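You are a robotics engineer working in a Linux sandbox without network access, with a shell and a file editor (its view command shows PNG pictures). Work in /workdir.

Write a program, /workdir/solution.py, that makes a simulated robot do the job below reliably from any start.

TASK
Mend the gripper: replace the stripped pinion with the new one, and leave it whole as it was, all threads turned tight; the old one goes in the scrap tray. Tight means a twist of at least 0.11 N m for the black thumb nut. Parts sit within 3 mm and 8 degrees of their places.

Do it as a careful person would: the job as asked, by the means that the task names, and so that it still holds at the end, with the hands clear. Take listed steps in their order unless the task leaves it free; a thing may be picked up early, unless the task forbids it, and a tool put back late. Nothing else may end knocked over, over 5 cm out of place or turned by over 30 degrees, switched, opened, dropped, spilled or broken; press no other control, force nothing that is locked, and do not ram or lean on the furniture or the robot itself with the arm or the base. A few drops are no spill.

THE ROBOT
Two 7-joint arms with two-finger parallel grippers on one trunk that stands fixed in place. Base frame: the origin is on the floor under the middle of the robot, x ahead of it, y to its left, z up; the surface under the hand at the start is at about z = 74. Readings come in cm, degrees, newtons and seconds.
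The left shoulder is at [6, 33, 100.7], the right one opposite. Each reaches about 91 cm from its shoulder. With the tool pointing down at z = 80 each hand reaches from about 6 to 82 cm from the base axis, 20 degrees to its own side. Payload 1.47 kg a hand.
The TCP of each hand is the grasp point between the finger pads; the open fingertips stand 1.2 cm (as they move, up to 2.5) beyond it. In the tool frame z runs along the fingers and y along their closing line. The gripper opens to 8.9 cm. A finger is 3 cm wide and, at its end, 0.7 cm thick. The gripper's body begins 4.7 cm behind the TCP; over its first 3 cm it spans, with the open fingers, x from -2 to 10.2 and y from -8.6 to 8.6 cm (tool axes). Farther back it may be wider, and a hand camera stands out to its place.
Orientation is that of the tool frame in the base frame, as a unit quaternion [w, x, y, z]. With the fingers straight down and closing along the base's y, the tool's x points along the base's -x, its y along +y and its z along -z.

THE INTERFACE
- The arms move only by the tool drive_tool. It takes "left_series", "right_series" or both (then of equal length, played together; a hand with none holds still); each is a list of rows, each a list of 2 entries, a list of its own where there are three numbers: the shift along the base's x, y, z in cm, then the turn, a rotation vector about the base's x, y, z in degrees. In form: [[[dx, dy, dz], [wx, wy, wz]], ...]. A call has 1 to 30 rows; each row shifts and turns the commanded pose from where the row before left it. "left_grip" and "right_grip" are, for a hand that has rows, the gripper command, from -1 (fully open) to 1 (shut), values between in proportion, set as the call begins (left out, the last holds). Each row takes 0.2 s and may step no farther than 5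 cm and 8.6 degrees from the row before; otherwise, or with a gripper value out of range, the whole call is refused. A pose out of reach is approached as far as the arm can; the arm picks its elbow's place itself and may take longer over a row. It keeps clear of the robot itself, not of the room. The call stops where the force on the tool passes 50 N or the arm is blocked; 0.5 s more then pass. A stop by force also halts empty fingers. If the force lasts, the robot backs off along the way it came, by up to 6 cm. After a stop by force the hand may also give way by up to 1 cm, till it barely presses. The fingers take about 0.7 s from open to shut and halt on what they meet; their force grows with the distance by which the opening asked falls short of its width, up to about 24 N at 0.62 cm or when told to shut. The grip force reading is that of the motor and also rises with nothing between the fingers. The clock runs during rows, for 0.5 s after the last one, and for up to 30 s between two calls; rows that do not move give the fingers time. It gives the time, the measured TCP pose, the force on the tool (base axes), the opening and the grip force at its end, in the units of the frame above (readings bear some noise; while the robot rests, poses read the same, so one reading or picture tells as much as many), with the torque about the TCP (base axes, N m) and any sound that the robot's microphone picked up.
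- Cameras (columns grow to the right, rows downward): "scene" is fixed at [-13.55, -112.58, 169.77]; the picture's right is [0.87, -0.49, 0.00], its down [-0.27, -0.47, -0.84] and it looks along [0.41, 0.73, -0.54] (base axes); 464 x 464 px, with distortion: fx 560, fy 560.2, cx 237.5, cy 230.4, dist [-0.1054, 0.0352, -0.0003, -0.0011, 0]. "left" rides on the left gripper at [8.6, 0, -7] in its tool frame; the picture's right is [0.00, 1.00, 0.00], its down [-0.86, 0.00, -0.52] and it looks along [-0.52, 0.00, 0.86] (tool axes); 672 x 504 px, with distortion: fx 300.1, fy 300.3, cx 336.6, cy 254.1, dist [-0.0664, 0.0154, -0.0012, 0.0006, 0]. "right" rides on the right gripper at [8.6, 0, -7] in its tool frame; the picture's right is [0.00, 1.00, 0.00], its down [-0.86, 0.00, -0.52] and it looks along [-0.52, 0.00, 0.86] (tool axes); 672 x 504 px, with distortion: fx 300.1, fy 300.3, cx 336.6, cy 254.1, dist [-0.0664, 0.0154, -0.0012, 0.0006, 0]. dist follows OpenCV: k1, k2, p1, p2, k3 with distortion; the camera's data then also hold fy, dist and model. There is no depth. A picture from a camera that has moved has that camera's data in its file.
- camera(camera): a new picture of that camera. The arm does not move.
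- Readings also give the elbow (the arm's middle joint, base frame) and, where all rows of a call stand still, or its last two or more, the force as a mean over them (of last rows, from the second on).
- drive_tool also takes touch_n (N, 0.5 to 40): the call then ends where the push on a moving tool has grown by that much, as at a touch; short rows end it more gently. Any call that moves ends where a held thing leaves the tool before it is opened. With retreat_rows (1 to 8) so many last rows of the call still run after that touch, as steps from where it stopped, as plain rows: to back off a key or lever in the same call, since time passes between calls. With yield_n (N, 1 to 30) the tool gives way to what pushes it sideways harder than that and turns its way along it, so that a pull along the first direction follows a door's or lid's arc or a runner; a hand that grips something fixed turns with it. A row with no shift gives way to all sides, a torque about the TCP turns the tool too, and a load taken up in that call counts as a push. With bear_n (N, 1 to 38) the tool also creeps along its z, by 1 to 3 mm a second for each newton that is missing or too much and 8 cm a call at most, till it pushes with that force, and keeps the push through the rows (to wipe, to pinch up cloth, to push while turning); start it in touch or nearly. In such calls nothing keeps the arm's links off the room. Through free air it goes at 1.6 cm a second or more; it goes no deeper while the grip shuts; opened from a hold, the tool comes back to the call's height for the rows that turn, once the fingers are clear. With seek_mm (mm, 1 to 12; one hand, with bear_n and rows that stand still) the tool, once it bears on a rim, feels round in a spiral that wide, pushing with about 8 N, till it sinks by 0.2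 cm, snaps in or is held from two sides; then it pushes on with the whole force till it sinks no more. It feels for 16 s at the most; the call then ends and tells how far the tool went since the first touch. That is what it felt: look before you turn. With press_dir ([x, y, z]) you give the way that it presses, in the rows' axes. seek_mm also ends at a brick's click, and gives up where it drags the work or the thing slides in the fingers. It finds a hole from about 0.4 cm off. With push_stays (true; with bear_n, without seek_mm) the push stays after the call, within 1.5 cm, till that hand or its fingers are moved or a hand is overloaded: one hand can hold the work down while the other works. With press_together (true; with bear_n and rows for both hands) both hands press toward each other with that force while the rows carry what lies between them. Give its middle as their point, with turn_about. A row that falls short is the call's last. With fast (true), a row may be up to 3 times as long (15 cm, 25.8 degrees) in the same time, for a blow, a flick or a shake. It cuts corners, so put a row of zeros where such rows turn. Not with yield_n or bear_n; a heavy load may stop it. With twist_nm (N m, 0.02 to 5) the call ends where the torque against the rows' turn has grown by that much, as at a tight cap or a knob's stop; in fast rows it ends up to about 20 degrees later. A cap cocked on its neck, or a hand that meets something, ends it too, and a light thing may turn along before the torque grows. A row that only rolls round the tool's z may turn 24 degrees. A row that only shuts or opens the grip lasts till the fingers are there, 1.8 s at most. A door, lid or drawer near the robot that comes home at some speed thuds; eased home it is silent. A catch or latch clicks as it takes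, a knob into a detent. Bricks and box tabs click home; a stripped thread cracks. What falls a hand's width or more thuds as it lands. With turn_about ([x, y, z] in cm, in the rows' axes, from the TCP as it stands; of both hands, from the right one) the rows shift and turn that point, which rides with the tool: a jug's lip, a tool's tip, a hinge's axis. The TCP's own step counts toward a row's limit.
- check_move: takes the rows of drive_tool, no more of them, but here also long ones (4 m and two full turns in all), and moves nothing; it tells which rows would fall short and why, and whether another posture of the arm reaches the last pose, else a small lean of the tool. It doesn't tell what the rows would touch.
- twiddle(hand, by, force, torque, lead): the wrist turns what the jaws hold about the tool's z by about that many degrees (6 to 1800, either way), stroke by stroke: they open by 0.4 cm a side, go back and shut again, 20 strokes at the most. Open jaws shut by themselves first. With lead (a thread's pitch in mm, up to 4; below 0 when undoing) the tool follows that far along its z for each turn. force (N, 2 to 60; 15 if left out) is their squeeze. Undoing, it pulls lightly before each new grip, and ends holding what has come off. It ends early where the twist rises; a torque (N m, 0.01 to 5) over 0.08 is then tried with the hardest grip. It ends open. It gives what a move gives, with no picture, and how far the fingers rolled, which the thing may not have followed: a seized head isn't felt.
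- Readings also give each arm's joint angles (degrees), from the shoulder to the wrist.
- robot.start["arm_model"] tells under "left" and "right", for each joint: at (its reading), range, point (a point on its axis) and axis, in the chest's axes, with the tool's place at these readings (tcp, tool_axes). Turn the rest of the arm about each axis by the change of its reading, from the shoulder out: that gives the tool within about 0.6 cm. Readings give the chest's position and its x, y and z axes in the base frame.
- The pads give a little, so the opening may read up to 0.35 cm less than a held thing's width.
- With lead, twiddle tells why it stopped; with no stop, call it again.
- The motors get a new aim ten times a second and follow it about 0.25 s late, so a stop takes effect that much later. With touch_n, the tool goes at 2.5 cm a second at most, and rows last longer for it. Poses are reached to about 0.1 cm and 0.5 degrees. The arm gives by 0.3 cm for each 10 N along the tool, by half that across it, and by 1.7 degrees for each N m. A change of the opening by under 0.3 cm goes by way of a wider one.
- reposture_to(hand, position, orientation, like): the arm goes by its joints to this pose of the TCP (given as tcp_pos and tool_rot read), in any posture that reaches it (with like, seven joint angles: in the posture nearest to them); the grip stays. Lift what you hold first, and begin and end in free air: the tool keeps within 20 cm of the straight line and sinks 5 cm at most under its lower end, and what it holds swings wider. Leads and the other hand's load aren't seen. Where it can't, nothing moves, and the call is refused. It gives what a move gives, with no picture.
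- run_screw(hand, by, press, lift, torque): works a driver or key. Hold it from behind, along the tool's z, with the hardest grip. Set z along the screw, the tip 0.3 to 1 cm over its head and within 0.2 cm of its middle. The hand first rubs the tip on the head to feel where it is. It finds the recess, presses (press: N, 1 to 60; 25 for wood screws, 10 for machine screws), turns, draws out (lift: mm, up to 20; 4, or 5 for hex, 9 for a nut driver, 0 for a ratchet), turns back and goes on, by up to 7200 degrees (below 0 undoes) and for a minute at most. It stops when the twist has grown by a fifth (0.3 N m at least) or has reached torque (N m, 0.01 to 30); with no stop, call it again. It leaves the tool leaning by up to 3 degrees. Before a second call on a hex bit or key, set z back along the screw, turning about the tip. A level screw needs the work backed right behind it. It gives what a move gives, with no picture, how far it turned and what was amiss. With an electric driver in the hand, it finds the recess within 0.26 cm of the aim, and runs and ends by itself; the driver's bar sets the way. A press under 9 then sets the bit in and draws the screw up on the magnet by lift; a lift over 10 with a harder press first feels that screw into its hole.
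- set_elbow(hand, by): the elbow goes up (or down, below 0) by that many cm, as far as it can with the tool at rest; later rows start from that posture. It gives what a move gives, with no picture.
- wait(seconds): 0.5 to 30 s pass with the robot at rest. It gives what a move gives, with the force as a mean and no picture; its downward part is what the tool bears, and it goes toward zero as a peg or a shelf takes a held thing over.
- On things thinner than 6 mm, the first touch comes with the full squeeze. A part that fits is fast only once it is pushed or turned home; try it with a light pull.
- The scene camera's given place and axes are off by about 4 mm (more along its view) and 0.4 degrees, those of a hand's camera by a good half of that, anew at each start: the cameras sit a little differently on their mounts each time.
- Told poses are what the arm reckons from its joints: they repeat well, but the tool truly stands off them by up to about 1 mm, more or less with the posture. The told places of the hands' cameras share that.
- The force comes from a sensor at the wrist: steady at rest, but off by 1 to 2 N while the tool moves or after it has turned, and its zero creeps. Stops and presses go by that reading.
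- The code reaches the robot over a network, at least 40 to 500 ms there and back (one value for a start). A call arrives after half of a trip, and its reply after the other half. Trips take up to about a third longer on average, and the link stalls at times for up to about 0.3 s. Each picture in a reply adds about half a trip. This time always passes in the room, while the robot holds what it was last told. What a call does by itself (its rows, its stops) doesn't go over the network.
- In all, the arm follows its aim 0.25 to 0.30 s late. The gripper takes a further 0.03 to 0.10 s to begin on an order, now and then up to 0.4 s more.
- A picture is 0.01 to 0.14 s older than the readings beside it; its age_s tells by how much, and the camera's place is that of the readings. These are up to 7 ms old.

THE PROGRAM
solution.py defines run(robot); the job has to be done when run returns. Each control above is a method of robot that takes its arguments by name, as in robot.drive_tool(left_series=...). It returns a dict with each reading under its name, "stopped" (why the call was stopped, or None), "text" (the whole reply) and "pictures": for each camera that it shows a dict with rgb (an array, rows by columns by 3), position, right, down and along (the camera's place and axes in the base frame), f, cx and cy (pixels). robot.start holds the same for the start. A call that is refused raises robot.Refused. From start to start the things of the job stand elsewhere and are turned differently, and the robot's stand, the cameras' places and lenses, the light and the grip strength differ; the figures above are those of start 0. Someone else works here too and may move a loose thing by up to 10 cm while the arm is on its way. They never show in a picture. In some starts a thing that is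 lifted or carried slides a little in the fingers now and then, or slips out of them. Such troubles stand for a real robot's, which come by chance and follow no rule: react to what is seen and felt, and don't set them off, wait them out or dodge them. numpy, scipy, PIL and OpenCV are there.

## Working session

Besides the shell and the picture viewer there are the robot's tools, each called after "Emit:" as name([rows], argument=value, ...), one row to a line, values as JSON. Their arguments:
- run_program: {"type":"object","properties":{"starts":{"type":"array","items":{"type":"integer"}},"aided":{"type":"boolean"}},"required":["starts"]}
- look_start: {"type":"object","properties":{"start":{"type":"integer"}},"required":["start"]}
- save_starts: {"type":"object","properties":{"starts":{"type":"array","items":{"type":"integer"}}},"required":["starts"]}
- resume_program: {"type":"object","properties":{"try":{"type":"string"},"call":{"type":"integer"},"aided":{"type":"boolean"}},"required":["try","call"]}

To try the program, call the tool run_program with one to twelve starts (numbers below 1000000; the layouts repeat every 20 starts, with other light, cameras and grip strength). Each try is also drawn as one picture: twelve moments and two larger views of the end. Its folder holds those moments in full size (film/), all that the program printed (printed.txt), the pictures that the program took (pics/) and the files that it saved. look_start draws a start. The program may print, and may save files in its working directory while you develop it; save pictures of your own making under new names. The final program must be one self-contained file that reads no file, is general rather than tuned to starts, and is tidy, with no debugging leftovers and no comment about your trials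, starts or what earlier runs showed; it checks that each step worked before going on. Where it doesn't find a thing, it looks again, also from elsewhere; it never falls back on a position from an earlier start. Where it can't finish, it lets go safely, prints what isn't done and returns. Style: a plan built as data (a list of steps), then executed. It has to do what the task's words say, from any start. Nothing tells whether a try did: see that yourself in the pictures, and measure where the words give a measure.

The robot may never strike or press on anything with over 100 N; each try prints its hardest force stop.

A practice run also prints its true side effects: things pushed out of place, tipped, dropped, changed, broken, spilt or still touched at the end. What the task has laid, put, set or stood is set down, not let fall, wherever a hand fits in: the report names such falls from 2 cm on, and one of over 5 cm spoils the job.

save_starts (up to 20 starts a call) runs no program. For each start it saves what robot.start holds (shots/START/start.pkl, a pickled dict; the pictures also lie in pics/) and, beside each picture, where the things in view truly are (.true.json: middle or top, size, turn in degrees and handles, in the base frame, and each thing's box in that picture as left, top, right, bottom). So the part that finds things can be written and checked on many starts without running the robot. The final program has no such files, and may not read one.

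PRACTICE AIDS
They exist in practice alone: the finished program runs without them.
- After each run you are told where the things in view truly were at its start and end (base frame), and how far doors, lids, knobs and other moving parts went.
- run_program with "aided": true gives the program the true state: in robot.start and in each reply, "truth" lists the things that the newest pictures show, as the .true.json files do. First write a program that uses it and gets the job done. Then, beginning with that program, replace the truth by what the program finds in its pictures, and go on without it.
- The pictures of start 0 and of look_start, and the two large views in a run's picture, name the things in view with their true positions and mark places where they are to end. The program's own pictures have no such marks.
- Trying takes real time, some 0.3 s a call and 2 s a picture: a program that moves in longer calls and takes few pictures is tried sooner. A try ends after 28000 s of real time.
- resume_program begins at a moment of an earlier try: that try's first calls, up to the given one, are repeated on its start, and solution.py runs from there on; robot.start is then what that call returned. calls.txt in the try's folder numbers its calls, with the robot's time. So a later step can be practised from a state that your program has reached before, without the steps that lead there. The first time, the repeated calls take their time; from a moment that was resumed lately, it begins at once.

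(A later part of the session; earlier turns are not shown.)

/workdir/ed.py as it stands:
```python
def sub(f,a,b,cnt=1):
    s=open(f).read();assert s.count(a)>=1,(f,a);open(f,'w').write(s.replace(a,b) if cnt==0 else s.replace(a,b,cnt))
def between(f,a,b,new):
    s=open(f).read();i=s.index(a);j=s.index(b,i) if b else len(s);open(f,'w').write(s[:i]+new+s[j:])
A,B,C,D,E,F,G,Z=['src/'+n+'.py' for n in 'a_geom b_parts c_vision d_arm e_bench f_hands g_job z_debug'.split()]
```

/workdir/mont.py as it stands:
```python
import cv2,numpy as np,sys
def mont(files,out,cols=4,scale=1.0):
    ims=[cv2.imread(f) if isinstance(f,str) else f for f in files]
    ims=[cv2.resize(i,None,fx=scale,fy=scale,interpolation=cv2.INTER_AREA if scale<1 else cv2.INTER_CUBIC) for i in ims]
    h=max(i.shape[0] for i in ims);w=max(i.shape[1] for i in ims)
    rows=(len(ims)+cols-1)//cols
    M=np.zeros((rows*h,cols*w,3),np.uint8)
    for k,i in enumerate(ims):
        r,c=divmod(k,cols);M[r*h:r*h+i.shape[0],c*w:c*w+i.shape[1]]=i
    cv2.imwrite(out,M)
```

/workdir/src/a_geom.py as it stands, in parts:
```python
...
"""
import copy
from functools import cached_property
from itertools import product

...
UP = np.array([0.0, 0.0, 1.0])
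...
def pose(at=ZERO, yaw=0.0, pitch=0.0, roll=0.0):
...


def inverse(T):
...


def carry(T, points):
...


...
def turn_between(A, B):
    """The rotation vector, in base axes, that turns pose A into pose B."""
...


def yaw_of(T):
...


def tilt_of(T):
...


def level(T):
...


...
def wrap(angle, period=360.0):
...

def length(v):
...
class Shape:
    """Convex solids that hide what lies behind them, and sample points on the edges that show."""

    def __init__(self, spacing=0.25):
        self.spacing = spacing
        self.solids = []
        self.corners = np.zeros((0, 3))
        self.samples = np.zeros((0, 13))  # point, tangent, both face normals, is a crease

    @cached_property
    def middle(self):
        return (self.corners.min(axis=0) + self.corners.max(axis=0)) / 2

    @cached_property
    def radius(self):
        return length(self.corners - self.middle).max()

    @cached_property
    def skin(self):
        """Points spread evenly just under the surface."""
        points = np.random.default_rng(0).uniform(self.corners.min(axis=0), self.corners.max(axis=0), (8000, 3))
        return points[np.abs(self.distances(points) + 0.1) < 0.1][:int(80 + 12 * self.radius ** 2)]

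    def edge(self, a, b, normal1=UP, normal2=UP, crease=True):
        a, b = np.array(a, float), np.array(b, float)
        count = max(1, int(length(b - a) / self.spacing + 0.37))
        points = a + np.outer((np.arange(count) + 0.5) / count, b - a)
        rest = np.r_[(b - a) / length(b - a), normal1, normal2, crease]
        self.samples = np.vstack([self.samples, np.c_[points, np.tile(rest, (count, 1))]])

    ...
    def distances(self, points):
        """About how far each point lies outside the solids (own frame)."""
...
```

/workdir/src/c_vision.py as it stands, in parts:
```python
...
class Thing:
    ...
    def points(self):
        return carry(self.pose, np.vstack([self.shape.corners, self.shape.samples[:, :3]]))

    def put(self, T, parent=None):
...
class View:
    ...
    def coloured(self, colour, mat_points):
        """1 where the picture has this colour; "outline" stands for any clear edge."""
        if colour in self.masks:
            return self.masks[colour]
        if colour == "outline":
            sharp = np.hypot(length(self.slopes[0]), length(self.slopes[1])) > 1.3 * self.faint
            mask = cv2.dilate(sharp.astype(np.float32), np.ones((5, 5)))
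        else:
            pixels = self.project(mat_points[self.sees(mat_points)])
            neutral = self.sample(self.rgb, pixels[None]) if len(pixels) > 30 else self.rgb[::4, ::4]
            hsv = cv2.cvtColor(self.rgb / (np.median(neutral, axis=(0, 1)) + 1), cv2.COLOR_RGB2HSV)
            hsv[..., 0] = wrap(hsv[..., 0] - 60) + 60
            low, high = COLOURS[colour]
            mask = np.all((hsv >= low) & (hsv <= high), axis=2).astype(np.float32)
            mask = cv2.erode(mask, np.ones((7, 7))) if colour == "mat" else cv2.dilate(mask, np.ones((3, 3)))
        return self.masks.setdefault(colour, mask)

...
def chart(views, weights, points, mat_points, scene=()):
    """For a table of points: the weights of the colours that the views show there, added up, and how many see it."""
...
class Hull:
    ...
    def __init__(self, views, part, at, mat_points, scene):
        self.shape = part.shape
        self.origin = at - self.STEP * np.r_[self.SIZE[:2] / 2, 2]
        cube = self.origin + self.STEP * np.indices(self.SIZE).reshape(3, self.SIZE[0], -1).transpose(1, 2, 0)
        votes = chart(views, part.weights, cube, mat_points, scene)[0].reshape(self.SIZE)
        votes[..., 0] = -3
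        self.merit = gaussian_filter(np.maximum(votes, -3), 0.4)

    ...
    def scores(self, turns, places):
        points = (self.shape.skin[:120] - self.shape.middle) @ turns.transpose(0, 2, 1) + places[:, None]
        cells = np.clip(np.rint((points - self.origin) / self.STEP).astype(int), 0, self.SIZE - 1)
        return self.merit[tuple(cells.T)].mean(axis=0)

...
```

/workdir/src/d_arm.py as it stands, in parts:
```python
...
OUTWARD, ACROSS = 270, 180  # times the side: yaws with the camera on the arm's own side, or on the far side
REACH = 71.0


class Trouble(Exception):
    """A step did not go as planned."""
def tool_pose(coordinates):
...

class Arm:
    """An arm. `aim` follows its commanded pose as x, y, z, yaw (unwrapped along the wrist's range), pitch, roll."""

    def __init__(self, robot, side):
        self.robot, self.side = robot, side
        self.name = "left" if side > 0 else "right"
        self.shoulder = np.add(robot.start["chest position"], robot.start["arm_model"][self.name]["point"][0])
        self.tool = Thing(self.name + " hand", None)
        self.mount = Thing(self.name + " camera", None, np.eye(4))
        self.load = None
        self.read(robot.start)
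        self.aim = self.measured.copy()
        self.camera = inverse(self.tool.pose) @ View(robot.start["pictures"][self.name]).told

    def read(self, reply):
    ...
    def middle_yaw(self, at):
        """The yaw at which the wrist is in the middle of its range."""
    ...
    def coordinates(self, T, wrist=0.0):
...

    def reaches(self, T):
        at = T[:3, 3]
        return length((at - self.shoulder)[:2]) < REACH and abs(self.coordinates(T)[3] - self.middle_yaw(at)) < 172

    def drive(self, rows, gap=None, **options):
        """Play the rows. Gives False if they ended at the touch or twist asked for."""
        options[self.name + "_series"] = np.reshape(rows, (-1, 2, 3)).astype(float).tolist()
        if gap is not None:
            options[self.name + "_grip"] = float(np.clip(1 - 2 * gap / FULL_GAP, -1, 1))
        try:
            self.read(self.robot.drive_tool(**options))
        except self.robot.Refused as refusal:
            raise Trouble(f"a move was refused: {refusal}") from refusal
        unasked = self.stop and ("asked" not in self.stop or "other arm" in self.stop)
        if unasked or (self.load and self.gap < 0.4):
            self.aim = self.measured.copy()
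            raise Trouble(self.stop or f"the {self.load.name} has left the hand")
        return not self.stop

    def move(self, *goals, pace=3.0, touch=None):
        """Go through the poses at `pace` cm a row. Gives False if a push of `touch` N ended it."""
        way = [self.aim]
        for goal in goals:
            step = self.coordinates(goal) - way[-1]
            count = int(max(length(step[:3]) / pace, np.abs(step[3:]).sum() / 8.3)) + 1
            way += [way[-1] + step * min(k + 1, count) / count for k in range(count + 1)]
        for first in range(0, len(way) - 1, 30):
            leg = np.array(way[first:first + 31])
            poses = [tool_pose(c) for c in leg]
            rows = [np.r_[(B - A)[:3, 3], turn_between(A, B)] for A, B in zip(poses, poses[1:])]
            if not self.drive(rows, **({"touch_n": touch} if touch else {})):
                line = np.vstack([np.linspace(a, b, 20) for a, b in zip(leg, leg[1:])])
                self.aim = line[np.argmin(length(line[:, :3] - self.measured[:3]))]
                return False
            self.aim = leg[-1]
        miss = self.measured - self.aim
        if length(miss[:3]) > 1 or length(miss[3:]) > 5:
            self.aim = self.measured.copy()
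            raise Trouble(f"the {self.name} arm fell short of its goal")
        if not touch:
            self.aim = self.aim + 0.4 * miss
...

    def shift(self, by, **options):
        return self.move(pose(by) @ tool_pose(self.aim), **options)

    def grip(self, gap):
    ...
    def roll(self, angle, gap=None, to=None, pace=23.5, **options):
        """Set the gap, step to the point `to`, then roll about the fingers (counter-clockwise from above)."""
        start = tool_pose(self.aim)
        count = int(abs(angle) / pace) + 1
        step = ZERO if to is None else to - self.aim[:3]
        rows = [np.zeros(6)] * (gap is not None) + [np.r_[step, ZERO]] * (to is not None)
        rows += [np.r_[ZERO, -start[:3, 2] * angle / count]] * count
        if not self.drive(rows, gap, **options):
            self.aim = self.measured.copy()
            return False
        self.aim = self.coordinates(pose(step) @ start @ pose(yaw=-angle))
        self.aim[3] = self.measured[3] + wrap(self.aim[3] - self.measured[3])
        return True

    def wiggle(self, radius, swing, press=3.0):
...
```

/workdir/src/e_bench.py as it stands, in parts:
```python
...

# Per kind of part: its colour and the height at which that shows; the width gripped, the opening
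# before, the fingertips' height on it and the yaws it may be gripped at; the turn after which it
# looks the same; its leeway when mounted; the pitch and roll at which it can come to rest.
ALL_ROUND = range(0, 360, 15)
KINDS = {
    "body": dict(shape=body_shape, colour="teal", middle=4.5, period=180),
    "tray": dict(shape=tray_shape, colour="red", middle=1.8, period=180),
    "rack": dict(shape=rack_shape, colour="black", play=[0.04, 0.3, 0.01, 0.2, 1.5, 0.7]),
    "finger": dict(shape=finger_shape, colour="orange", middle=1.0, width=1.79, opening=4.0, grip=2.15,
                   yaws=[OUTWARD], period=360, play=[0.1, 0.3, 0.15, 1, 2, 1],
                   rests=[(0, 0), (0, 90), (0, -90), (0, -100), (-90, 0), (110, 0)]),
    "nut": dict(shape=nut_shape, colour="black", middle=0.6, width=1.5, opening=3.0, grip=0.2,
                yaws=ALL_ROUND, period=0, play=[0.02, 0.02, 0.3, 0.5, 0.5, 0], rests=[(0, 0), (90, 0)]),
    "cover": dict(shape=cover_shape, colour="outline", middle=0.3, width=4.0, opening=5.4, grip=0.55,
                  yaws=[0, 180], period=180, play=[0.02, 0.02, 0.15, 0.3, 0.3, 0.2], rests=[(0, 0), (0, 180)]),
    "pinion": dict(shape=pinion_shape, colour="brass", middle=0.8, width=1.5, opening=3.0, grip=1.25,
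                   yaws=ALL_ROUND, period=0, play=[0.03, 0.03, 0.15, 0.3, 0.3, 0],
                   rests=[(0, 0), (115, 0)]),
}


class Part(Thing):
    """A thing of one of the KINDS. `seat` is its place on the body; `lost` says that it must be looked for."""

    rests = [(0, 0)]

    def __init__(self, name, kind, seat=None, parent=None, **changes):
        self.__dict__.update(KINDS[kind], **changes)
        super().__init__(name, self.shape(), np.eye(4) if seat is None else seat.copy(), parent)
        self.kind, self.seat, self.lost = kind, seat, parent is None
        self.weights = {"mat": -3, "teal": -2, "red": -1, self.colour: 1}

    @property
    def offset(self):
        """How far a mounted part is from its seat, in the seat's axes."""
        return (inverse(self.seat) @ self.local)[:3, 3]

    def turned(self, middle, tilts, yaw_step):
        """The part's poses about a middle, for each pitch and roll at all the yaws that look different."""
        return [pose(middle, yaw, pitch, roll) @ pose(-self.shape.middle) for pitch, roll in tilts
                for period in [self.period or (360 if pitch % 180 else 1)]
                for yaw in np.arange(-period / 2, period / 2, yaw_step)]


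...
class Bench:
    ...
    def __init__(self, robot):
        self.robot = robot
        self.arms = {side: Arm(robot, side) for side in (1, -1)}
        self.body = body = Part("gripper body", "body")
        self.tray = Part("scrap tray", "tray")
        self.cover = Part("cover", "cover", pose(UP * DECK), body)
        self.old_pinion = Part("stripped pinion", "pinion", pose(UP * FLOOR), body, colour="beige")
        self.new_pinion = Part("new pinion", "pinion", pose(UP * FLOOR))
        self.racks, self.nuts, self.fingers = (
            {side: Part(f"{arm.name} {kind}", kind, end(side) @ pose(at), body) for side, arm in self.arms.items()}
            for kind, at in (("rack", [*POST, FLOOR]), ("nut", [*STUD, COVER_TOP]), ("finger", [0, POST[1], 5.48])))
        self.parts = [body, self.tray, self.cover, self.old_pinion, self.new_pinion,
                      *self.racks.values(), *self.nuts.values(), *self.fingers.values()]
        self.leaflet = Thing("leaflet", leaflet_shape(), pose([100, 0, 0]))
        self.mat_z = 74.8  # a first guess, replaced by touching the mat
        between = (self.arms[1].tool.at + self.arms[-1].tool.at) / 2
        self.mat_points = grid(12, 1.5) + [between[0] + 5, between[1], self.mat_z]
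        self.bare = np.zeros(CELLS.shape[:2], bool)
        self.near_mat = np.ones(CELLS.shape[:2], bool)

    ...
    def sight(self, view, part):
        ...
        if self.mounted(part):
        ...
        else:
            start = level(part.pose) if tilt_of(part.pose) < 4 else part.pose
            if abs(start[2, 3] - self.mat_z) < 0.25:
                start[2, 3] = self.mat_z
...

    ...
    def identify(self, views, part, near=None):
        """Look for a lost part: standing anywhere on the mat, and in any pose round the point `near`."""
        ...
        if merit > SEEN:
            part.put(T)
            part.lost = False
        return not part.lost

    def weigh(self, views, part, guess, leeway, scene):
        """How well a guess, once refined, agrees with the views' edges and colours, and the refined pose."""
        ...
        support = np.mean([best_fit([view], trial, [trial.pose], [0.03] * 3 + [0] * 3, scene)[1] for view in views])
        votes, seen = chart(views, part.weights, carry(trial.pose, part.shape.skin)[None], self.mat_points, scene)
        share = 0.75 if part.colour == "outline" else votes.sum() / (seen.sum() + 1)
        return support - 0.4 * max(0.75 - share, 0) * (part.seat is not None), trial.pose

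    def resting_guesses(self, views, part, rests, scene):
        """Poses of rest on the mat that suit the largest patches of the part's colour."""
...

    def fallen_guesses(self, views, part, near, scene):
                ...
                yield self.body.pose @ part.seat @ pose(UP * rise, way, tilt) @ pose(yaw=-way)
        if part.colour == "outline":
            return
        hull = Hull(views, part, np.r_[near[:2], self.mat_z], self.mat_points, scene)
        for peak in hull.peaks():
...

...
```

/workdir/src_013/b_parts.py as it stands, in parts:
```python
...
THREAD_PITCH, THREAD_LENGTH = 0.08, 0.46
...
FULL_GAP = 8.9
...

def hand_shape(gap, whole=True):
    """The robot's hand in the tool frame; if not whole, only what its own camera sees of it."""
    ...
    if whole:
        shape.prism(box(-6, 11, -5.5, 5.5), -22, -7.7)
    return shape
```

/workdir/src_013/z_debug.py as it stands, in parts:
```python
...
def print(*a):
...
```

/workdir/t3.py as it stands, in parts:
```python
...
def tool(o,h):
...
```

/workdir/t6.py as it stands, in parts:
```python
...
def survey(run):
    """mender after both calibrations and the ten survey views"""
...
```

```bash
cd /workdir && grep -v "^#" runs/014_start0/log.txt | cut -c1-200 | sed -n 1,24p; grep reposture runs/014_start0/log.txt | head -2 | cut -c1-400; grep -n "reposture_to" runs/014_start0/solution.py | cut -c1-300
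```

```text
home 8.3 [ -7 -34  -5 142  -3  72  50] elbow [ -6.  32. 128.] wrist [ 28.  39. 125.] dz 24.7 
rep 9.3 [ -7 -34  -5 142  -3  72  50] elbow [ -6.  32. 128.] wrist [ 28.  39. 125.] dz 24.7 
['clock: 9.3']
home 17.6 [-16 -34   2 142   1  72  45] elbow [ -5. -30. 128.] wrist [ 29. -38. 125.] dz 24.7 
rep 18.8 [ -6 -34  -6 142  -4  72  50] elbow [ -6. -32. 128.] wrist [ 28. -39. 125.] dz 24.6 
['clock: 18.8']
work 22.8 [ 11  16  30 106 -10  59 135] elbow [ 18.  28. 127.] wrist [ 43.   5. 117.] dz 24.7 
  CHECK [('text', 'every row is in reach'), ('truth', "[{'name': 'new pinion', 'centre': [55.7, 26.4, 76.0], 'size': [3.1, 3.2, 2.4], 'yaw': 147.0, 'tilt': 0, 'foot_top_z': [74.8, 77.2]}, {'name': 'gr
(315, 60) 28.9 [ 42  42  -3  80  -4 117 173] elbow [ 24.  17. 119.] wrist [ 50.  -3. 107.] dz 18.9 
  CHECK [('text', 'every row is in reach'), ('truth', "[{'name': 'new pinion', 'centre': [55.7, 26.4, 76.0], 'size': [3.1, 3.2, 2.4], 'yaw': 147.0, 'tilt': 0, 'foot_top_z': [74.8, 77.2]}, {'name': 'gr
(315, -40) 36.7 [ 72 -21 -35 171  20 -15 148] elbow [  7.  40. 130.] wrist [ 20.  22. 103.] dz 14.8 
  CHECK [('text', 'every row is in reach'), ('truth', "[{'name': 'new pinion', 'centre': [55.7, 26.4, 76.0], 'size': [3.1, 3.2, 2.4], 'yaw': 147.0, 'tilt': 0, 'foot_top_z': [74.8, 77.2]}, {'name': 'gr
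(270, 60) 45.6 [ 52  30   4 102 -32 102 156] elbow [ 18.  18. 123.] wrist [ 35.  -8. 106.] dz 18.3 
  CHECK [('text', 'every row is in reach'), ('truth', "[{'name': 'new pinion', 'centre': [55.7, 26.4, 76.0], 'size': [3.1, 3.2, 2.4], 'yaw': 147.0, 'tilt': 0, 'foot_top_z': [74.8, 77.2]}, {'name': 'gr
(270, -40) 53.7 [ 57 -15 -35 153  54  36  68] elbow [  7.  37. 130.] wrist [ 31.  24. 109.] dz 20.8 
  CHECK [('text', 'every row is in reach'), ('truth', "[{'name': 'new pinion', 'centre': [55.7, 26.4, 76.0], 'size': [3.1, 3.2, 2.4], 'yaw': 147.0, 'tilt': 0, 'foot_top_z': [74.8, 77.2]}, {'name': 'gr
(225, 60) 62.8 [ 53  10  11 134 -58  78 146] elbow [ 11.  24. 129.] wrist [ 22.   0. 106.] dz 17.8 
  CHECK [('text', 'every row is in reach'), ('truth', "[{'name': 'new pinion', 'centre': [55.7, 26.4, 76.0], 'size': [3.1, 3.2, 2.4], 'yaw': 147.0, 'tilt': 0, 'foot_top_z': [74.8, 77.2]}, {'name': 'gr
(225, -40) 70.9 [ 47   8 -31 128  40  73  39] elbow [ 14.  29. 129.] wrist [ 43.  21. 111.] dz 22.7 
  CHECK [('text', 'every row is in reach'), ('truth', "[{'name': 'new pinion', 'centre': [55.7, 26.4, 76.0], 'size': [3.1, 3.2, 2.4], 'yaw': 147.0, 'tilt': 0, 'foot_top_z': [74.8, 77.2]}, {'name': 'gr
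(180, 60) 79.8 [  28  -15   26  161 -102   40  145] elbow [  2.  32. 130.] wrist [ 20.  14. 106.] dz 17.7 
  CHECK [('text', 'every row is in reach'), ('truth', "[{'name': 'new pinion', 'centre': [55.7, 26.4, 76.0], 'size': [3.1, 3.2, 2.4], 'yaw': 147.0, 'tilt': 0, 'foot_top_z': [74.8, 77.2]}, {'name': 'gr
(180, -40) 87.5 [ 50  23 -27 107  24  92  13] elbow [ 18.  23. 126.] wrist [ 48.  12. 112.] dz 23.7 
  CHECK [('text', 'every row is in reach'), ('truth', "[{'name': 'new pinion', 'centre': [55.7, 26.4, 76.0], 'size': [3.1, 3.2, 2.4], 'yaw': 147.0, 'tilt': 0, 'foot_top_z': [74.8, 77.2]}, {'name': 'gr
652:        W.o=robot.reposture_to(hand=a.name,position=T[:3,3].tolist(),orientation=[q[3],*q[:3]],like=[0,-30,-15,130,-10,80,50]);a.read(W.o);a.aim=a.measured.copy();rep(a,'rep')
```

```bash
cd /workdir && python3 - <<'E'
from ed import *
between(A,'    @cached_property\n    def skin','    def edge(','''    @cached_property
    def points(self):
        return np.vstack([self.corners, self.samples[:, :3]])

    @cached_property
    def skin(self):
        """A hundred of the points, drawn in a little."""
        points = np.random.default_rng(0).permutation(self.points)[:100] - self.middle
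        return self.middle + points * (1 - 0.12 / self.radius)

''')
sub(A,'import cached_property','import cached_property, lru_cache')
sub(B,'def hand_shape','@lru_cache(32)\ndef hand_shape')
sub(B,'-22, -7.7)','-30, -7.7)')
sub(C,'carry(self.pose, np.vstack([self.shape.corners, self.shape.samples[:, :3]]))','carry(self.pose, self.shape.points)')
sub(C,'self.shape.skin[:120]','self.shape.skin')
sub(E,'''        share = 0.75 if part.colour == "outline" else votes.sum() / (seen.sum() + 1)
        return support - 0.4 * max(0.75 - share, 0) * (part.seat is not None), trial.pose
''','''        lack = max(0.5 - votes.sum() / (seen.sum() + 1), 0) if part.tumbles else 0
        return support - 0.7 * lack, trial.pose
''')
sub(E,'''        if part.colour == "outline":
            return
''','''        if not part.tumbles:
            return
''')
between(E,'# Per kind of part','class Part','''# Per kind of part:
#   colour, middle: its colour, and the height above the mat at which that is looked for
#   period: the turn after which it looks the same (0: it is round)
#   play: its leeway when mounted;  rests: the pitches and rolls at which it can come to rest
#   width, opening, grip, yaws: the width gripped, the gap before, the fingertips' height on it, the hand's yaws
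#   pinches: point, closing line (None: any across its axis) and width of the grips on it when it has fallen
#   entry, home, swing: heights over its seat where it meets the body and where it is in; yaw that eases it in
ALL_ROUND = range(0, 360, 15)
KINDS = {
    "body": dict(shape=body_shape, colour="teal", middle=4.5, period=180),
    "tray": dict(shape=tray_shape, colour="red", middle=1.8, period=180),
    "rack": dict(shape=rack_shape, colour="black", play=[0.04, 0.3, 0.01, 0.2, 1.5, 0.7]),
    "finger": dict(shape=finger_shape, colour="orange", middle=1.0, period=360, play=[0.1, 0.3, 0.15, 1, 2, 1],
                   rests=[(0, 0), (0, 90), (0, -90), (0, -100), (-90, 0), (110, 0)],
                   width=1.79, opening=4.0, grip=2.15, yaws=[OUTWARD], entry=1.1, home=0.8, swing=1,
                   pinches=[((0, 0.05, 3.0), 0, 1.79), ((0, -0.25, 4.2), 90, 1.25), ((1.7, 0, 0.68), 90, 1.8)]),
    "nut": dict(shape=nut_shape, colour="black", middle=0.6, period=0, play=[0.02, 0.02, 0.3, 0.5, 0.5, 0],
                rests=[(0, 0), (90, 0)],
                width=1.5, opening=3.0, grip=0.2, yaws=ALL_ROUND, entry=0.7, home=THREAD_LENGTH + 0.1, swing=0,
                pinches=[((0, 0, 0.6), None, 1.5)]),
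    "cover": dict(shape=cover_shape, colour="outline", middle=0.3, period=180, play=[0.02, 0.02, 0.15, 0.3, 0.3, 0.2],
                  width=4.0, opening=5.4, grip=0.55, yaws=[0, 180], entry=1.5, home=0.4, swing=0.6,
                  pinches=[((0, 0, 1.2), 90, 4.0)]),
    "pinion": dict(shape=pinion_shape, colour="brass", middle=0.8, period=0, play=[0.03, 0.03, 0.15, 0.3, 0.3, 0],
                   rests=[(0, 0), (115, 0), (180, 0)],
                   width=1.5, opening=3.0, grip=1.25, yaws=ALL_ROUND, entry=1.2, home=0.35, swing=6,
                   pinches=[((0, 0, 1.9), None, 1.5), ((0, 0, 0.35), None, 3.1)]),
}


''')
sub(E,'''        self.weights = {''','''        self.tumbles = len(self.rests) > 1
        self.weights = {''')
sub(E,'''    rests = [(0, 0)]

''','''    rests, side = [(0, 0)], 0

''')
sub(E,'''{side: Part(f"{arm.name} {kind}", kind, end(side) @ pose(at), body) for side, arm in self.arms.items()}
''','''{side: Part(f"{arm.name} {kind}", kind, end(side) @ pose(at), body, side=side)
             for side, arm in self.arms.items()}
''')
sub(E,'''            part.put(T)
            part.lost = False
        return not part.lost
''','''            if part.kind == "nut" and tilt_of(T) > 100:
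                T = T @ pose(2 * part.shape.middle, pitch=180)
            part.put(T, self.body if self.in_seat(part, T) else None)
            part.lost = False
        return not part.lost

    def in_seat(self, part, T):
        if part.seat is None:
            return False
        off = inverse(self.body.pose @ part.seat) @ T
        limits = [0.2 + 3 * part.play[0], 0.2 + 3 * part.play[1], part.home, 8, 10]
        return bool(np.all(np.abs([*off[:3, 3], tilt_of(off), wrap(yaw_of(off), part.period or 1)]) < limits))
''')
sub(E,'''            start = level(part.pose) if tilt_of(part.pose) < 4 else part.pose
''','''            start = level(part.pose)
''')

# ---- arm
sub(D,'REACH = 71.0\n','''REACH = 71.0
WRIST_LIMIT = 163  # degrees of the last joint, short of its stop
HOME_POSTURE = [0, -30, -15, 130, -10, 80, 50]  # elbow over the shoulder, which leaves the wrist the most travel
''')
sub(D,'        self.load = None\n','        self.load, self.load_width = None, 0.0\n')
between(D,'    def reaches','    def shift','''    def reaches(self, T):
        """Whether a pose is well within reach, without the forearm sinking toward the bench."""
        out = (T[:3, 3] - self.shoulder)[:2]
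        turn = self.coordinates(T)[3] - self.middle_yaw(T[:3, 3])
        return length(out) < REACH and abs(turn) < WRIST_LIMIT - 13 and T[:2, 2] @ out < 0.5 * length(out)

    def can_pass(self, *goals):
        """Ask the robot whether the arm could go through these poses."""
        rows = rows_along(self.way(goals, pace=20, turn=25))
        try:
            return "every row is in reach" in self.robot.check_move(**{self.name + "_series": rows})["text"]
        except self.robot.Refused:
            return False

    def call(self, control, **arguments):
        try:
            self.read(control(**arguments))
        except self.robot.Refused as refusal:
            raise Trouble(f"a move was refused: {refusal}") from refusal

    def reposture(self):
        """Bring the elbow back to its usual place, from which it strays as the tool goes about."""
        T = tool_pose(self.aim)
        x, y, z, w = Rotation.from_matrix(T[:3, :3]).as_quat().tolist()
        with suppress(Trouble):
            self.call(self.robot.reposture_to, hand=self.name, position=T[:3, 3].tolist(), orientation=[w, x, y, z],
                      like=HOME_POSTURE)
            self.aim = self.measured.copy() if self.stop else self.coordinates(T, self.wrist)

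    def drive(self, rows, gap=None, **options):
        """Play the rows. Gives False if they ended at the touch or twist asked for."""
        options[self.name + "_series"] = np.reshape(rows, (-1, 2, 3)).astype(float).tolist()
        if gap is not None:
            options[self.name + "_grip"] = float(np.clip(1 - 2 * gap / FULL_GAP, -1, 1))
        self.call(self.robot.drive_tool, **options)
        if self.load and ("left the tool" in self.stop or self.gap < self.load_width - 0.7):
            part, self.load = self.load, None
            part.put(part.pose)
            part.lost = True
            self.aim = self.measured.copy()
            with suppress(Trouble):
                self.grip(self.load_width + 1.2)
            raise Trouble(f"the {part.name} has slipped from the hand")
        if self.stop and ("asked" not in self.stop or "other arm" in self.stop):
            self.aim = self.measured.copy()
            raise Trouble(self.stop)
        return not self.stop

    def way(self, goals, pace, turn=8.3):
        """Coordinates in even steps from the aim through the goals, with a rest at each goal."""
        way = [self.aim]
        for goal in goals:
            step = self.coordinates(goal) - way[-1]
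            count = int(max(length(step[:3]) / pace, np.abs(step[3:]).sum() / turn)) + 1
            way += [way[-1] + step * min(k + 1, count) / count for k in range(count + 1)]
        return np.array(way)

    def move(self, *goals, pace=3.0, touch=None):
        """Go through the poses at `pace` cm a row. Gives False if a push of `touch` N ended it."""
        way = self.way(goals, pace)
        for first in range(0, len(way) - 1, 30):
            leg = way[first:first + 31]
            if not self.drive(rows_along(leg), **({"touch_n": touch} if touch else {})):
                line = np.vstack([np.linspace(a, b, 20) for a, b in zip(leg, leg[1:])])
                self.aim = line[np.argmin(length(line[:, :3] - self.measured[:3]))]
                return False
            self.aim = leg[-1]
        miss = self.measured - self.aim
        if length(miss[:3]) > 1 or length(turn_between(tool_pose(self.aim), self.tool.pose)) > 5:
            self.aim = self.measured.copy()
            raise Trouble(f"the {self.name} arm fell short of its goal")
        if not touch:
            self.aim = self.aim + 0.4 * miss
        return True

''')
sub(D,'''class Arm:''','''def rows_along(way):
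    poses = [tool_pose(coordinates) for coordinates in way]
    return [[(B - A)[:3, 3].tolist(), turn_between(A, B).tolist()] for A, B in zip(poses, poses[1:])]


class Arm:''')
sub(A,'import copy\n','import copy\nfrom contextlib import suppress\n')
E
grep -h "out of reach" runs/013_start0/log.txt runs/014_start*/log.txt | head -2 | cut -c1-400; grep -h -m2 "commanded" runs/00[3-7]_*/printed.txt runs/01[01]_*/*.txt | cut -c1-400 | head -5; python3 t7.py 013_start10 > a.txt & python3 t7.py 013_start9 >b.txt; wait; cat a.txt b.txt
```

```text
#90 193.2 r n7 d[0.01, -0.03, -0.02, -0.1, 0.0, -42.6] {} -> [50.24, 3.1, 85.18] [66.5, -0.1, 0.1] F [0.2, -0.1, -0.4] Tz -0.01 g 2.99 0.0 j7 174.8 right hand out of reach, approached as far as the arm can: row 4 (row 4: joint 1, 7 at its end (1 is at the shoulder); short by 0.1 cm and 5.0 degrees)
#98 205.0 r n7 d[0.02, -0.04, -0.02, -0.02, -0.06, -42.66] {} -> [50.34, 3.12, 85.15] [66.7, -0.0, 0.3] F [-0.2, -0.1, 0.4] Tz 0.0 g 2.99 0.0 j7 175.5 right hand out of reach, approached as far as the arm can: row 4 (row 4: joint 1, 7 at its end (1 is at the shoulder); short by 0.1 cm and 5.0 degrees)
touch t 28.6 p [36.03, 20.09, 77.35] rot [89.8  0.3 -0.2] F [-0.2, 0.3, 0.7] T [-0.03, 0.01, 0.0] gap 1.8 0.2 stopped in row 14 (left hand): the force on the tool changed by as much as was asked; the commanded pose now lies on the row's line, as far along as the tool got
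stopped in row 14 (left hand): the force on the tool changed by as much as was asked; the commanded pose now lies on the row's line, as far along as the tool got
r tray 433.1 p [46.53, -14.49, 78.92] [89.8, 0.0, 0.2] F [0.1, 0.2, 0.3] T [-0.01, 0.02, 0.0] gap 1.48 28.0 j7 111.8 stopped in row 7 (right hand): the force on the tool changed by as much as was asked; the commanded pose now lies on the row's line, as far along as the tool got
r  444.8 p [37.99, -24.05, 77.55] [89.7, 0.0, 0.2] F [0.0, -0.1, 0.1] T [0.01, 0.0, 0.0] gap 1.52 27.5 j7 106.5 stopped in row 9 (right hand): the force on the tool changed by as much as was asked; the commanded pose now lies on the row's line, as far along as the tool got
r tray 433.2 p [46.48, -14.57, 78.9] [89.8, 0.0, 0.0] F [0.3, 0.1, 0.4] T [0.0, 0.03, 0.0] gap 1.48 27.5 j7 111.8 stopped in row 8 (right hand): the force on the tool changed by as much as was asked; the commanded pose now lies on the row's line, as far along as the tool got
013_start10 left finger False (0.0, 0) best [(0.44, 0.8, 2)] wrong [(0.44, 0.8, 2), (0.43, 4.05, 108), (0.43, 0.77, 1)] 24 28.5
013_start10 left nut True (0.05, 1) best [(0.8, 0.05, 1)] wrong [(0.48, 0.15, 146), (0.45, 0.12, 132), (0.36, 0.15, 145)] 44 35.3
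013_start10 new pinion True (0.15, 180) best [(0.91, 0.15, 180)] wrong [(0.91, 0.15, 180), (0.91, 0.15, 180), (0.38, 0.75, 115)] 6 2.9
013_start10 scrap tray True (0.16, 0) best [(0.86, 0.16, 0)] wrong [(0.32, 0.64, 8)] 6 2.1
013_start10 gripper body True (0.02, 0) best [(0.87, 0.02, 0)] wrong [(0.24, 2.07, 6), (0.2, 19.35, 70), (0.19, 1.42, 94)] 18 6.0
013_start9 left finger True (0.04, 1) best [(0.77, 0.04, 1)] wrong [(0.46, 0.68, 3), (0.44, 1.96, 177), (0.44, 0.63, 5)] 24 29.6
013_start9 left nut True (0.04, 2) best [(0.8, 0.04, 2)] wrong [(0.44, 0.17, 146), (0.41, 0.14, 158), (0.4, 2.22, 158)] 52 35.5
013_start9 new pinion True (0.04, 180) best [(0.86, 0.04, 180)] wrong [(0.86, 0.04, 180), (0.86, 0.04, 180), (0.33, 0.55, 115)] 6 1.6
013_start9 scrap tray True (0.15, 0) best [(0.88, 0.15, 0)] wrong [] 6 2.3
013_start9 gripper body True (0.02, 0) best [(0.91, 0.02, 0)] wrong [(0.68, 2.03, 0), (0.26, 1.18, 87), (0.24, 0.42, 8)] 12 4.7
```

```bash
cd /workdir && python3 - <<'E'
from ed import *
between(A,'    @cached_property\n    def skin','    def edge(','''    @cached_property
    def skin(self):
        """Points spread evenly just under the surface."""
        points = np.random.default_rng(0).uniform(self.corners.min(axis=0), self.corners.max(axis=0), (4000, 3))
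        return points[np.abs(self.distances(points) + 0.1) < 0.1][:150]

''')
sub(E,'''carry(trial.pose, part.shape.skin)[None], self.mat_points, scene)''','''trial.points[None], self.mat_points, [trial, *scene])''')
sub(D,'''        self.aim = self.coordinates(pose(step) @ start @ pose(yaw=-angle))
        self.aim[3] = self.measured[3] + wrap(self.aim[3] - self.measured[3])
        return True
''','''        self.aim = self.coordinates(pose(step) @ start @ pose(yaw=-angle), self.wrist)
        if abs(self.aim[3] - self.measured[3]) > 3:
            self.aim = self.measured.copy()
        return True
''')
E
cat > t9.py <<'E'
from t6 import *
import dev
for run in sys.argv[1:]:
    m,V=survey(run);p=m.new_pinion;p.lost=True;m.identify(V[5:9],p);T0=p.pose.copy();p.lost=True;o=[]
    def sh(p): 
        r=[]
        for pts in (p.points,carry(p.pose,p.shape.corners)):
          for w in ({p.colour:1},{'mat':1}):
            votes, seen = chart(V[5:9], w, pts[None], m.mat_points, [p,*m.scene]);r.append(round(float(votes.sum()/seen.sum()),2))
        return r
    for T in (T0,T0@pose(UP*2.39,0,180)):
        s,T=m.weigh(V[5:9],p,T,[.3,.3,.05,.5,.5,5],m.scene);p.put(T)
        o.append((round(s,2),sh(p)))
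    print(run,*o[0],'|',*o[1],'| nut',sh(m.nuts[1]),'finger',sh(m.fingers[1]),'old',sh(m.old_pinion))
E
python3 t9.py 013_start7 013_start10 013_start2 013_start0 013_start9 013_start11 013_start13 012_start6
```

```text
013_start7 0.81 [0.82, 0.0, 0.56, 0.0] | 0.58 [0.69, 0.18, 0.47, 0.31] | nut [0.89, 0.07, 0.78, 0.14] finger [0.82, 0.0, 0.72, 0.0] old [0.9, 0.0, 0.97, 0.0]
013_start10 0.66 [0.72, 0.0, 0.42, 0.0] | 0.59 [0.58, 0.18, 0.35, 0.28] | nut [0.83, 0.05, 0.69, 0.08] finger [0.74, 0.0, 0.63, 0.01] old [0.96, 0.0, 0.95, 0.0]
013_start2 0.77 [0.81, 0.0, 0.56, 0.0] | 0.72 [0.71, 0.16, 0.49, 0.29] | nut [0.94, 0.02, 0.87, 0.05] finger [0.73, 0.0, 0.64, 0.0] old [0.94, 0.0, 0.93, 0.0]
013_start0 0.82 [0.75, 0.0, 0.54, 0.0] | 0.59 [0.87, 0.08, 0.64, 0.22] | nut [0.87, 0.07, 0.75, 0.16] finger [0.77, 0.0, 0.65, 0.0] old [0.91, 0.0, 0.94, 0.0]
013_start9 0.73 [0.76, 0.0, 0.49, 0.0] | 0.7 [0.75, 0.16, 0.52, 0.31] | nut [0.84, 0.09, 0.73, 0.16] finger [0.79, 0.0, 0.67, 0.0] old [0.93, 0.0, 0.96, 0.0]
013_start11 0.86 [0.58, 0.0, 0.31, 0.0] | 0.57 [0.61, 0.16, 0.38, 0.28] | nut [0.9, 0.06, 0.81, 0.12] finger [0.73, 0.0, 0.65, 0.01] old [0.93, 0.0, 0.87, 0.0]
013_start13 0.85 [0.63, 0.0, 0.36, 0.0] | 0.71 [0.7, 0.1, 0.43, 0.2] | nut [0.83, 0.09, 0.71, 0.15] finger [0.78, 0.0, 0.64, 0.0] old [0.98, 0.0, 0.98, 0.0]
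012_start6 0.87 [0.68, 0.0, 0.4, 0.0] | 0.62 [0.67, 0.16, 0.42, 0.27] | nut [0.89, 0.07, 0.78, 0.14] finger [0.81, 0.0, 0.67, 0.0] old [0.99, 0.0, 0.97, 0.0]
```

```bash
cd /workdir && python3 - <<'E'
from ed import *
sub(C,'''    "teal":''','''    "grey": ((-120, 0.0, 0.68), (240, 0.14, 1.4)),
    "teal":''')
sub(C,'''            mask = cv2.erode(mask, np.ones((7, 7))) if colour == "mat" else cv2.dilate(mask, np.ones((3, 3)))
''','''            margin = {"mat": 7, "grey": 5}.get(colour)
            mask = cv2.erode(mask, np.ones((margin, margin))) if margin else cv2.dilate(mask, np.ones((3, 3)))
''')
sub(C,'''chart(views, part.weights, cube, mat_points, scene)[0].reshape(self.SIZE)''','''chart(views, weights, cube, mat_points, scene)[0].reshape(self.SIZE)''')
sub(C,'''        votes = chart(views, weights, cube''','''        weights = {part.colour: 1, "grey": -3, "teal": -2, "red": -1}
        votes = chart(views, weights, cube''')
sub(E,'''        self.weights = {"mat": -3, "teal": -2, "red": -1, self.colour: 1}
''','')
between(E,'        votes, seen = chart(views, part.weights','    def resting_guesses','''        if part.tumbles:
            (own, seen), (grey, _) = (chart(views, {colour: 1}, trial.points[None], self.mat_points, [trial, *scene])
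                                      for colour in (part.colour, "grey"))
            support -= (max(0.45 * seen.sum() - own.sum(), 0) + 2 * grey.sum()) / (seen.sum() + 1)
        return support, trial.pose

''')
E
sed -i "s/{'mat':1}/{'grey':1}/; s/for pts in (p.points,carry(p.pose,p.shape.corners))/for pts in (p.points,)/" t9.py
python3 t9.py 013_start7 013_start10 013_start2 013_start0 013_start9 013_start11 013_start13 012_start6 > a.txt & python3 t7.py 013_start10 013_start9 > b.txt; wait; cat a.txt b.txt
```

```text
013_start7 0.81 [0.82, 0.0] | 0.49 [0.69, 0.17] | nut [0.89, 0.0] finger [0.82, 0.0] old [0.9, 0.0]
013_start10 0.66 [0.72, 0.0] | 0.54 [0.58, 0.19] | nut [0.83, 0.0] finger [0.74, 0.0] old [0.96, 0.0]
013_start2 0.77 [0.81, 0.0] | 0.6 [0.71, 0.15] | nut [0.94, 0.0] finger [0.73, 0.0] old [0.94, 0.0]
013_start0 0.82 [0.75, 0.0] | 0.42 [0.87, 0.09] | nut [0.87, 0.0] finger [0.77, 0.0] old [0.91, 0.0]
013_start9 0.73 [0.76, 0.0] | 0.52 [0.75, 0.17] | nut [0.84, 0.0] finger [0.79, 0.0] old [0.93, 0.0]
013_start11 0.85 [0.58, 0.0] | 0.47 [0.61, 0.21] | nut [0.9, 0.0] finger [0.73, 0.0] old [0.93, 0.01]
013_start13 0.84 [0.63, 0.0] | 0.54 [0.7, 0.12] | nut [0.83, 0.0] finger [0.78, 0.0] old [0.98, 0.0]
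012_start6 0.87 [0.68, 0.0] | 0.5 [0.67, 0.17] | nut [0.89, 0.0] finger [0.81, 0.0] old [0.99, 0.0]
013_start10 left finger True (0.01, 0) best [(0.75, 0.01, 0)] wrong [(0.2, 3.65, 116), (0.2, 3.64, 116), (0.15, 3.79, 128)] 24 18.5
013_start10 left nut True (0.04, 1) best [(0.81, 0.04, 179)] wrong [(0.47, 0.16, 145), (0.45, 0.11, 132), (0.43, 0.4, 138)] 44 24.0
013_start10 new pinion True (0.16, 0) best [(0.66, 0.16, 0)] wrong [(0.57, 0.22, 177), (0.56, 0.22, 177), (0.56, 0.22, 177)] 26 13.9
013_start10 scrap tray True (0.16, 0) best [(0.86, 0.16, 0)] wrong [(0.32, 0.64, 8)] 6 1.4
013_start10 gripper body True (0.02, 0) best [(0.87, 0.02, 0)] wrong [(0.24, 2.07, 6), (0.2, 19.35, 70), (0.19, 1.42, 94)] 18 4.9
013_start9 left finger True (0.0, 0) best [(0.76, 0.0, 0)] wrong [(0.22, 3.38, 125), (0.16, 3.68, 118), (0.14, 3.82, 125)] 24 11.0
013_start9 left nut True (0.04, 3) best [(0.86, 0.04, 177)] wrong [(0.51, 2.13, 167), (0.5, 0.16, 146), (0.48, 2.66, 93)] 52 21.9
013_start9 new pinion True (0.04, 0) best [(0.73, 0.04, 0)] wrong [(0.52, 0.04, 180), (0.52, 0.04, 180), (0.51, 13.39, 1)] 26 12.7
013_start9 scrap tray True (0.15, 0) best [(0.88, 0.15, 0)] wrong [] 6 1.5
013_start9 gripper body True (0.02, 0) best [(0.91, 0.02, 0)] wrong [(0.68, 2.03, 0), (0.26, 1.18, 87), (0.24, 0.42, 8)] 12 3.8
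```

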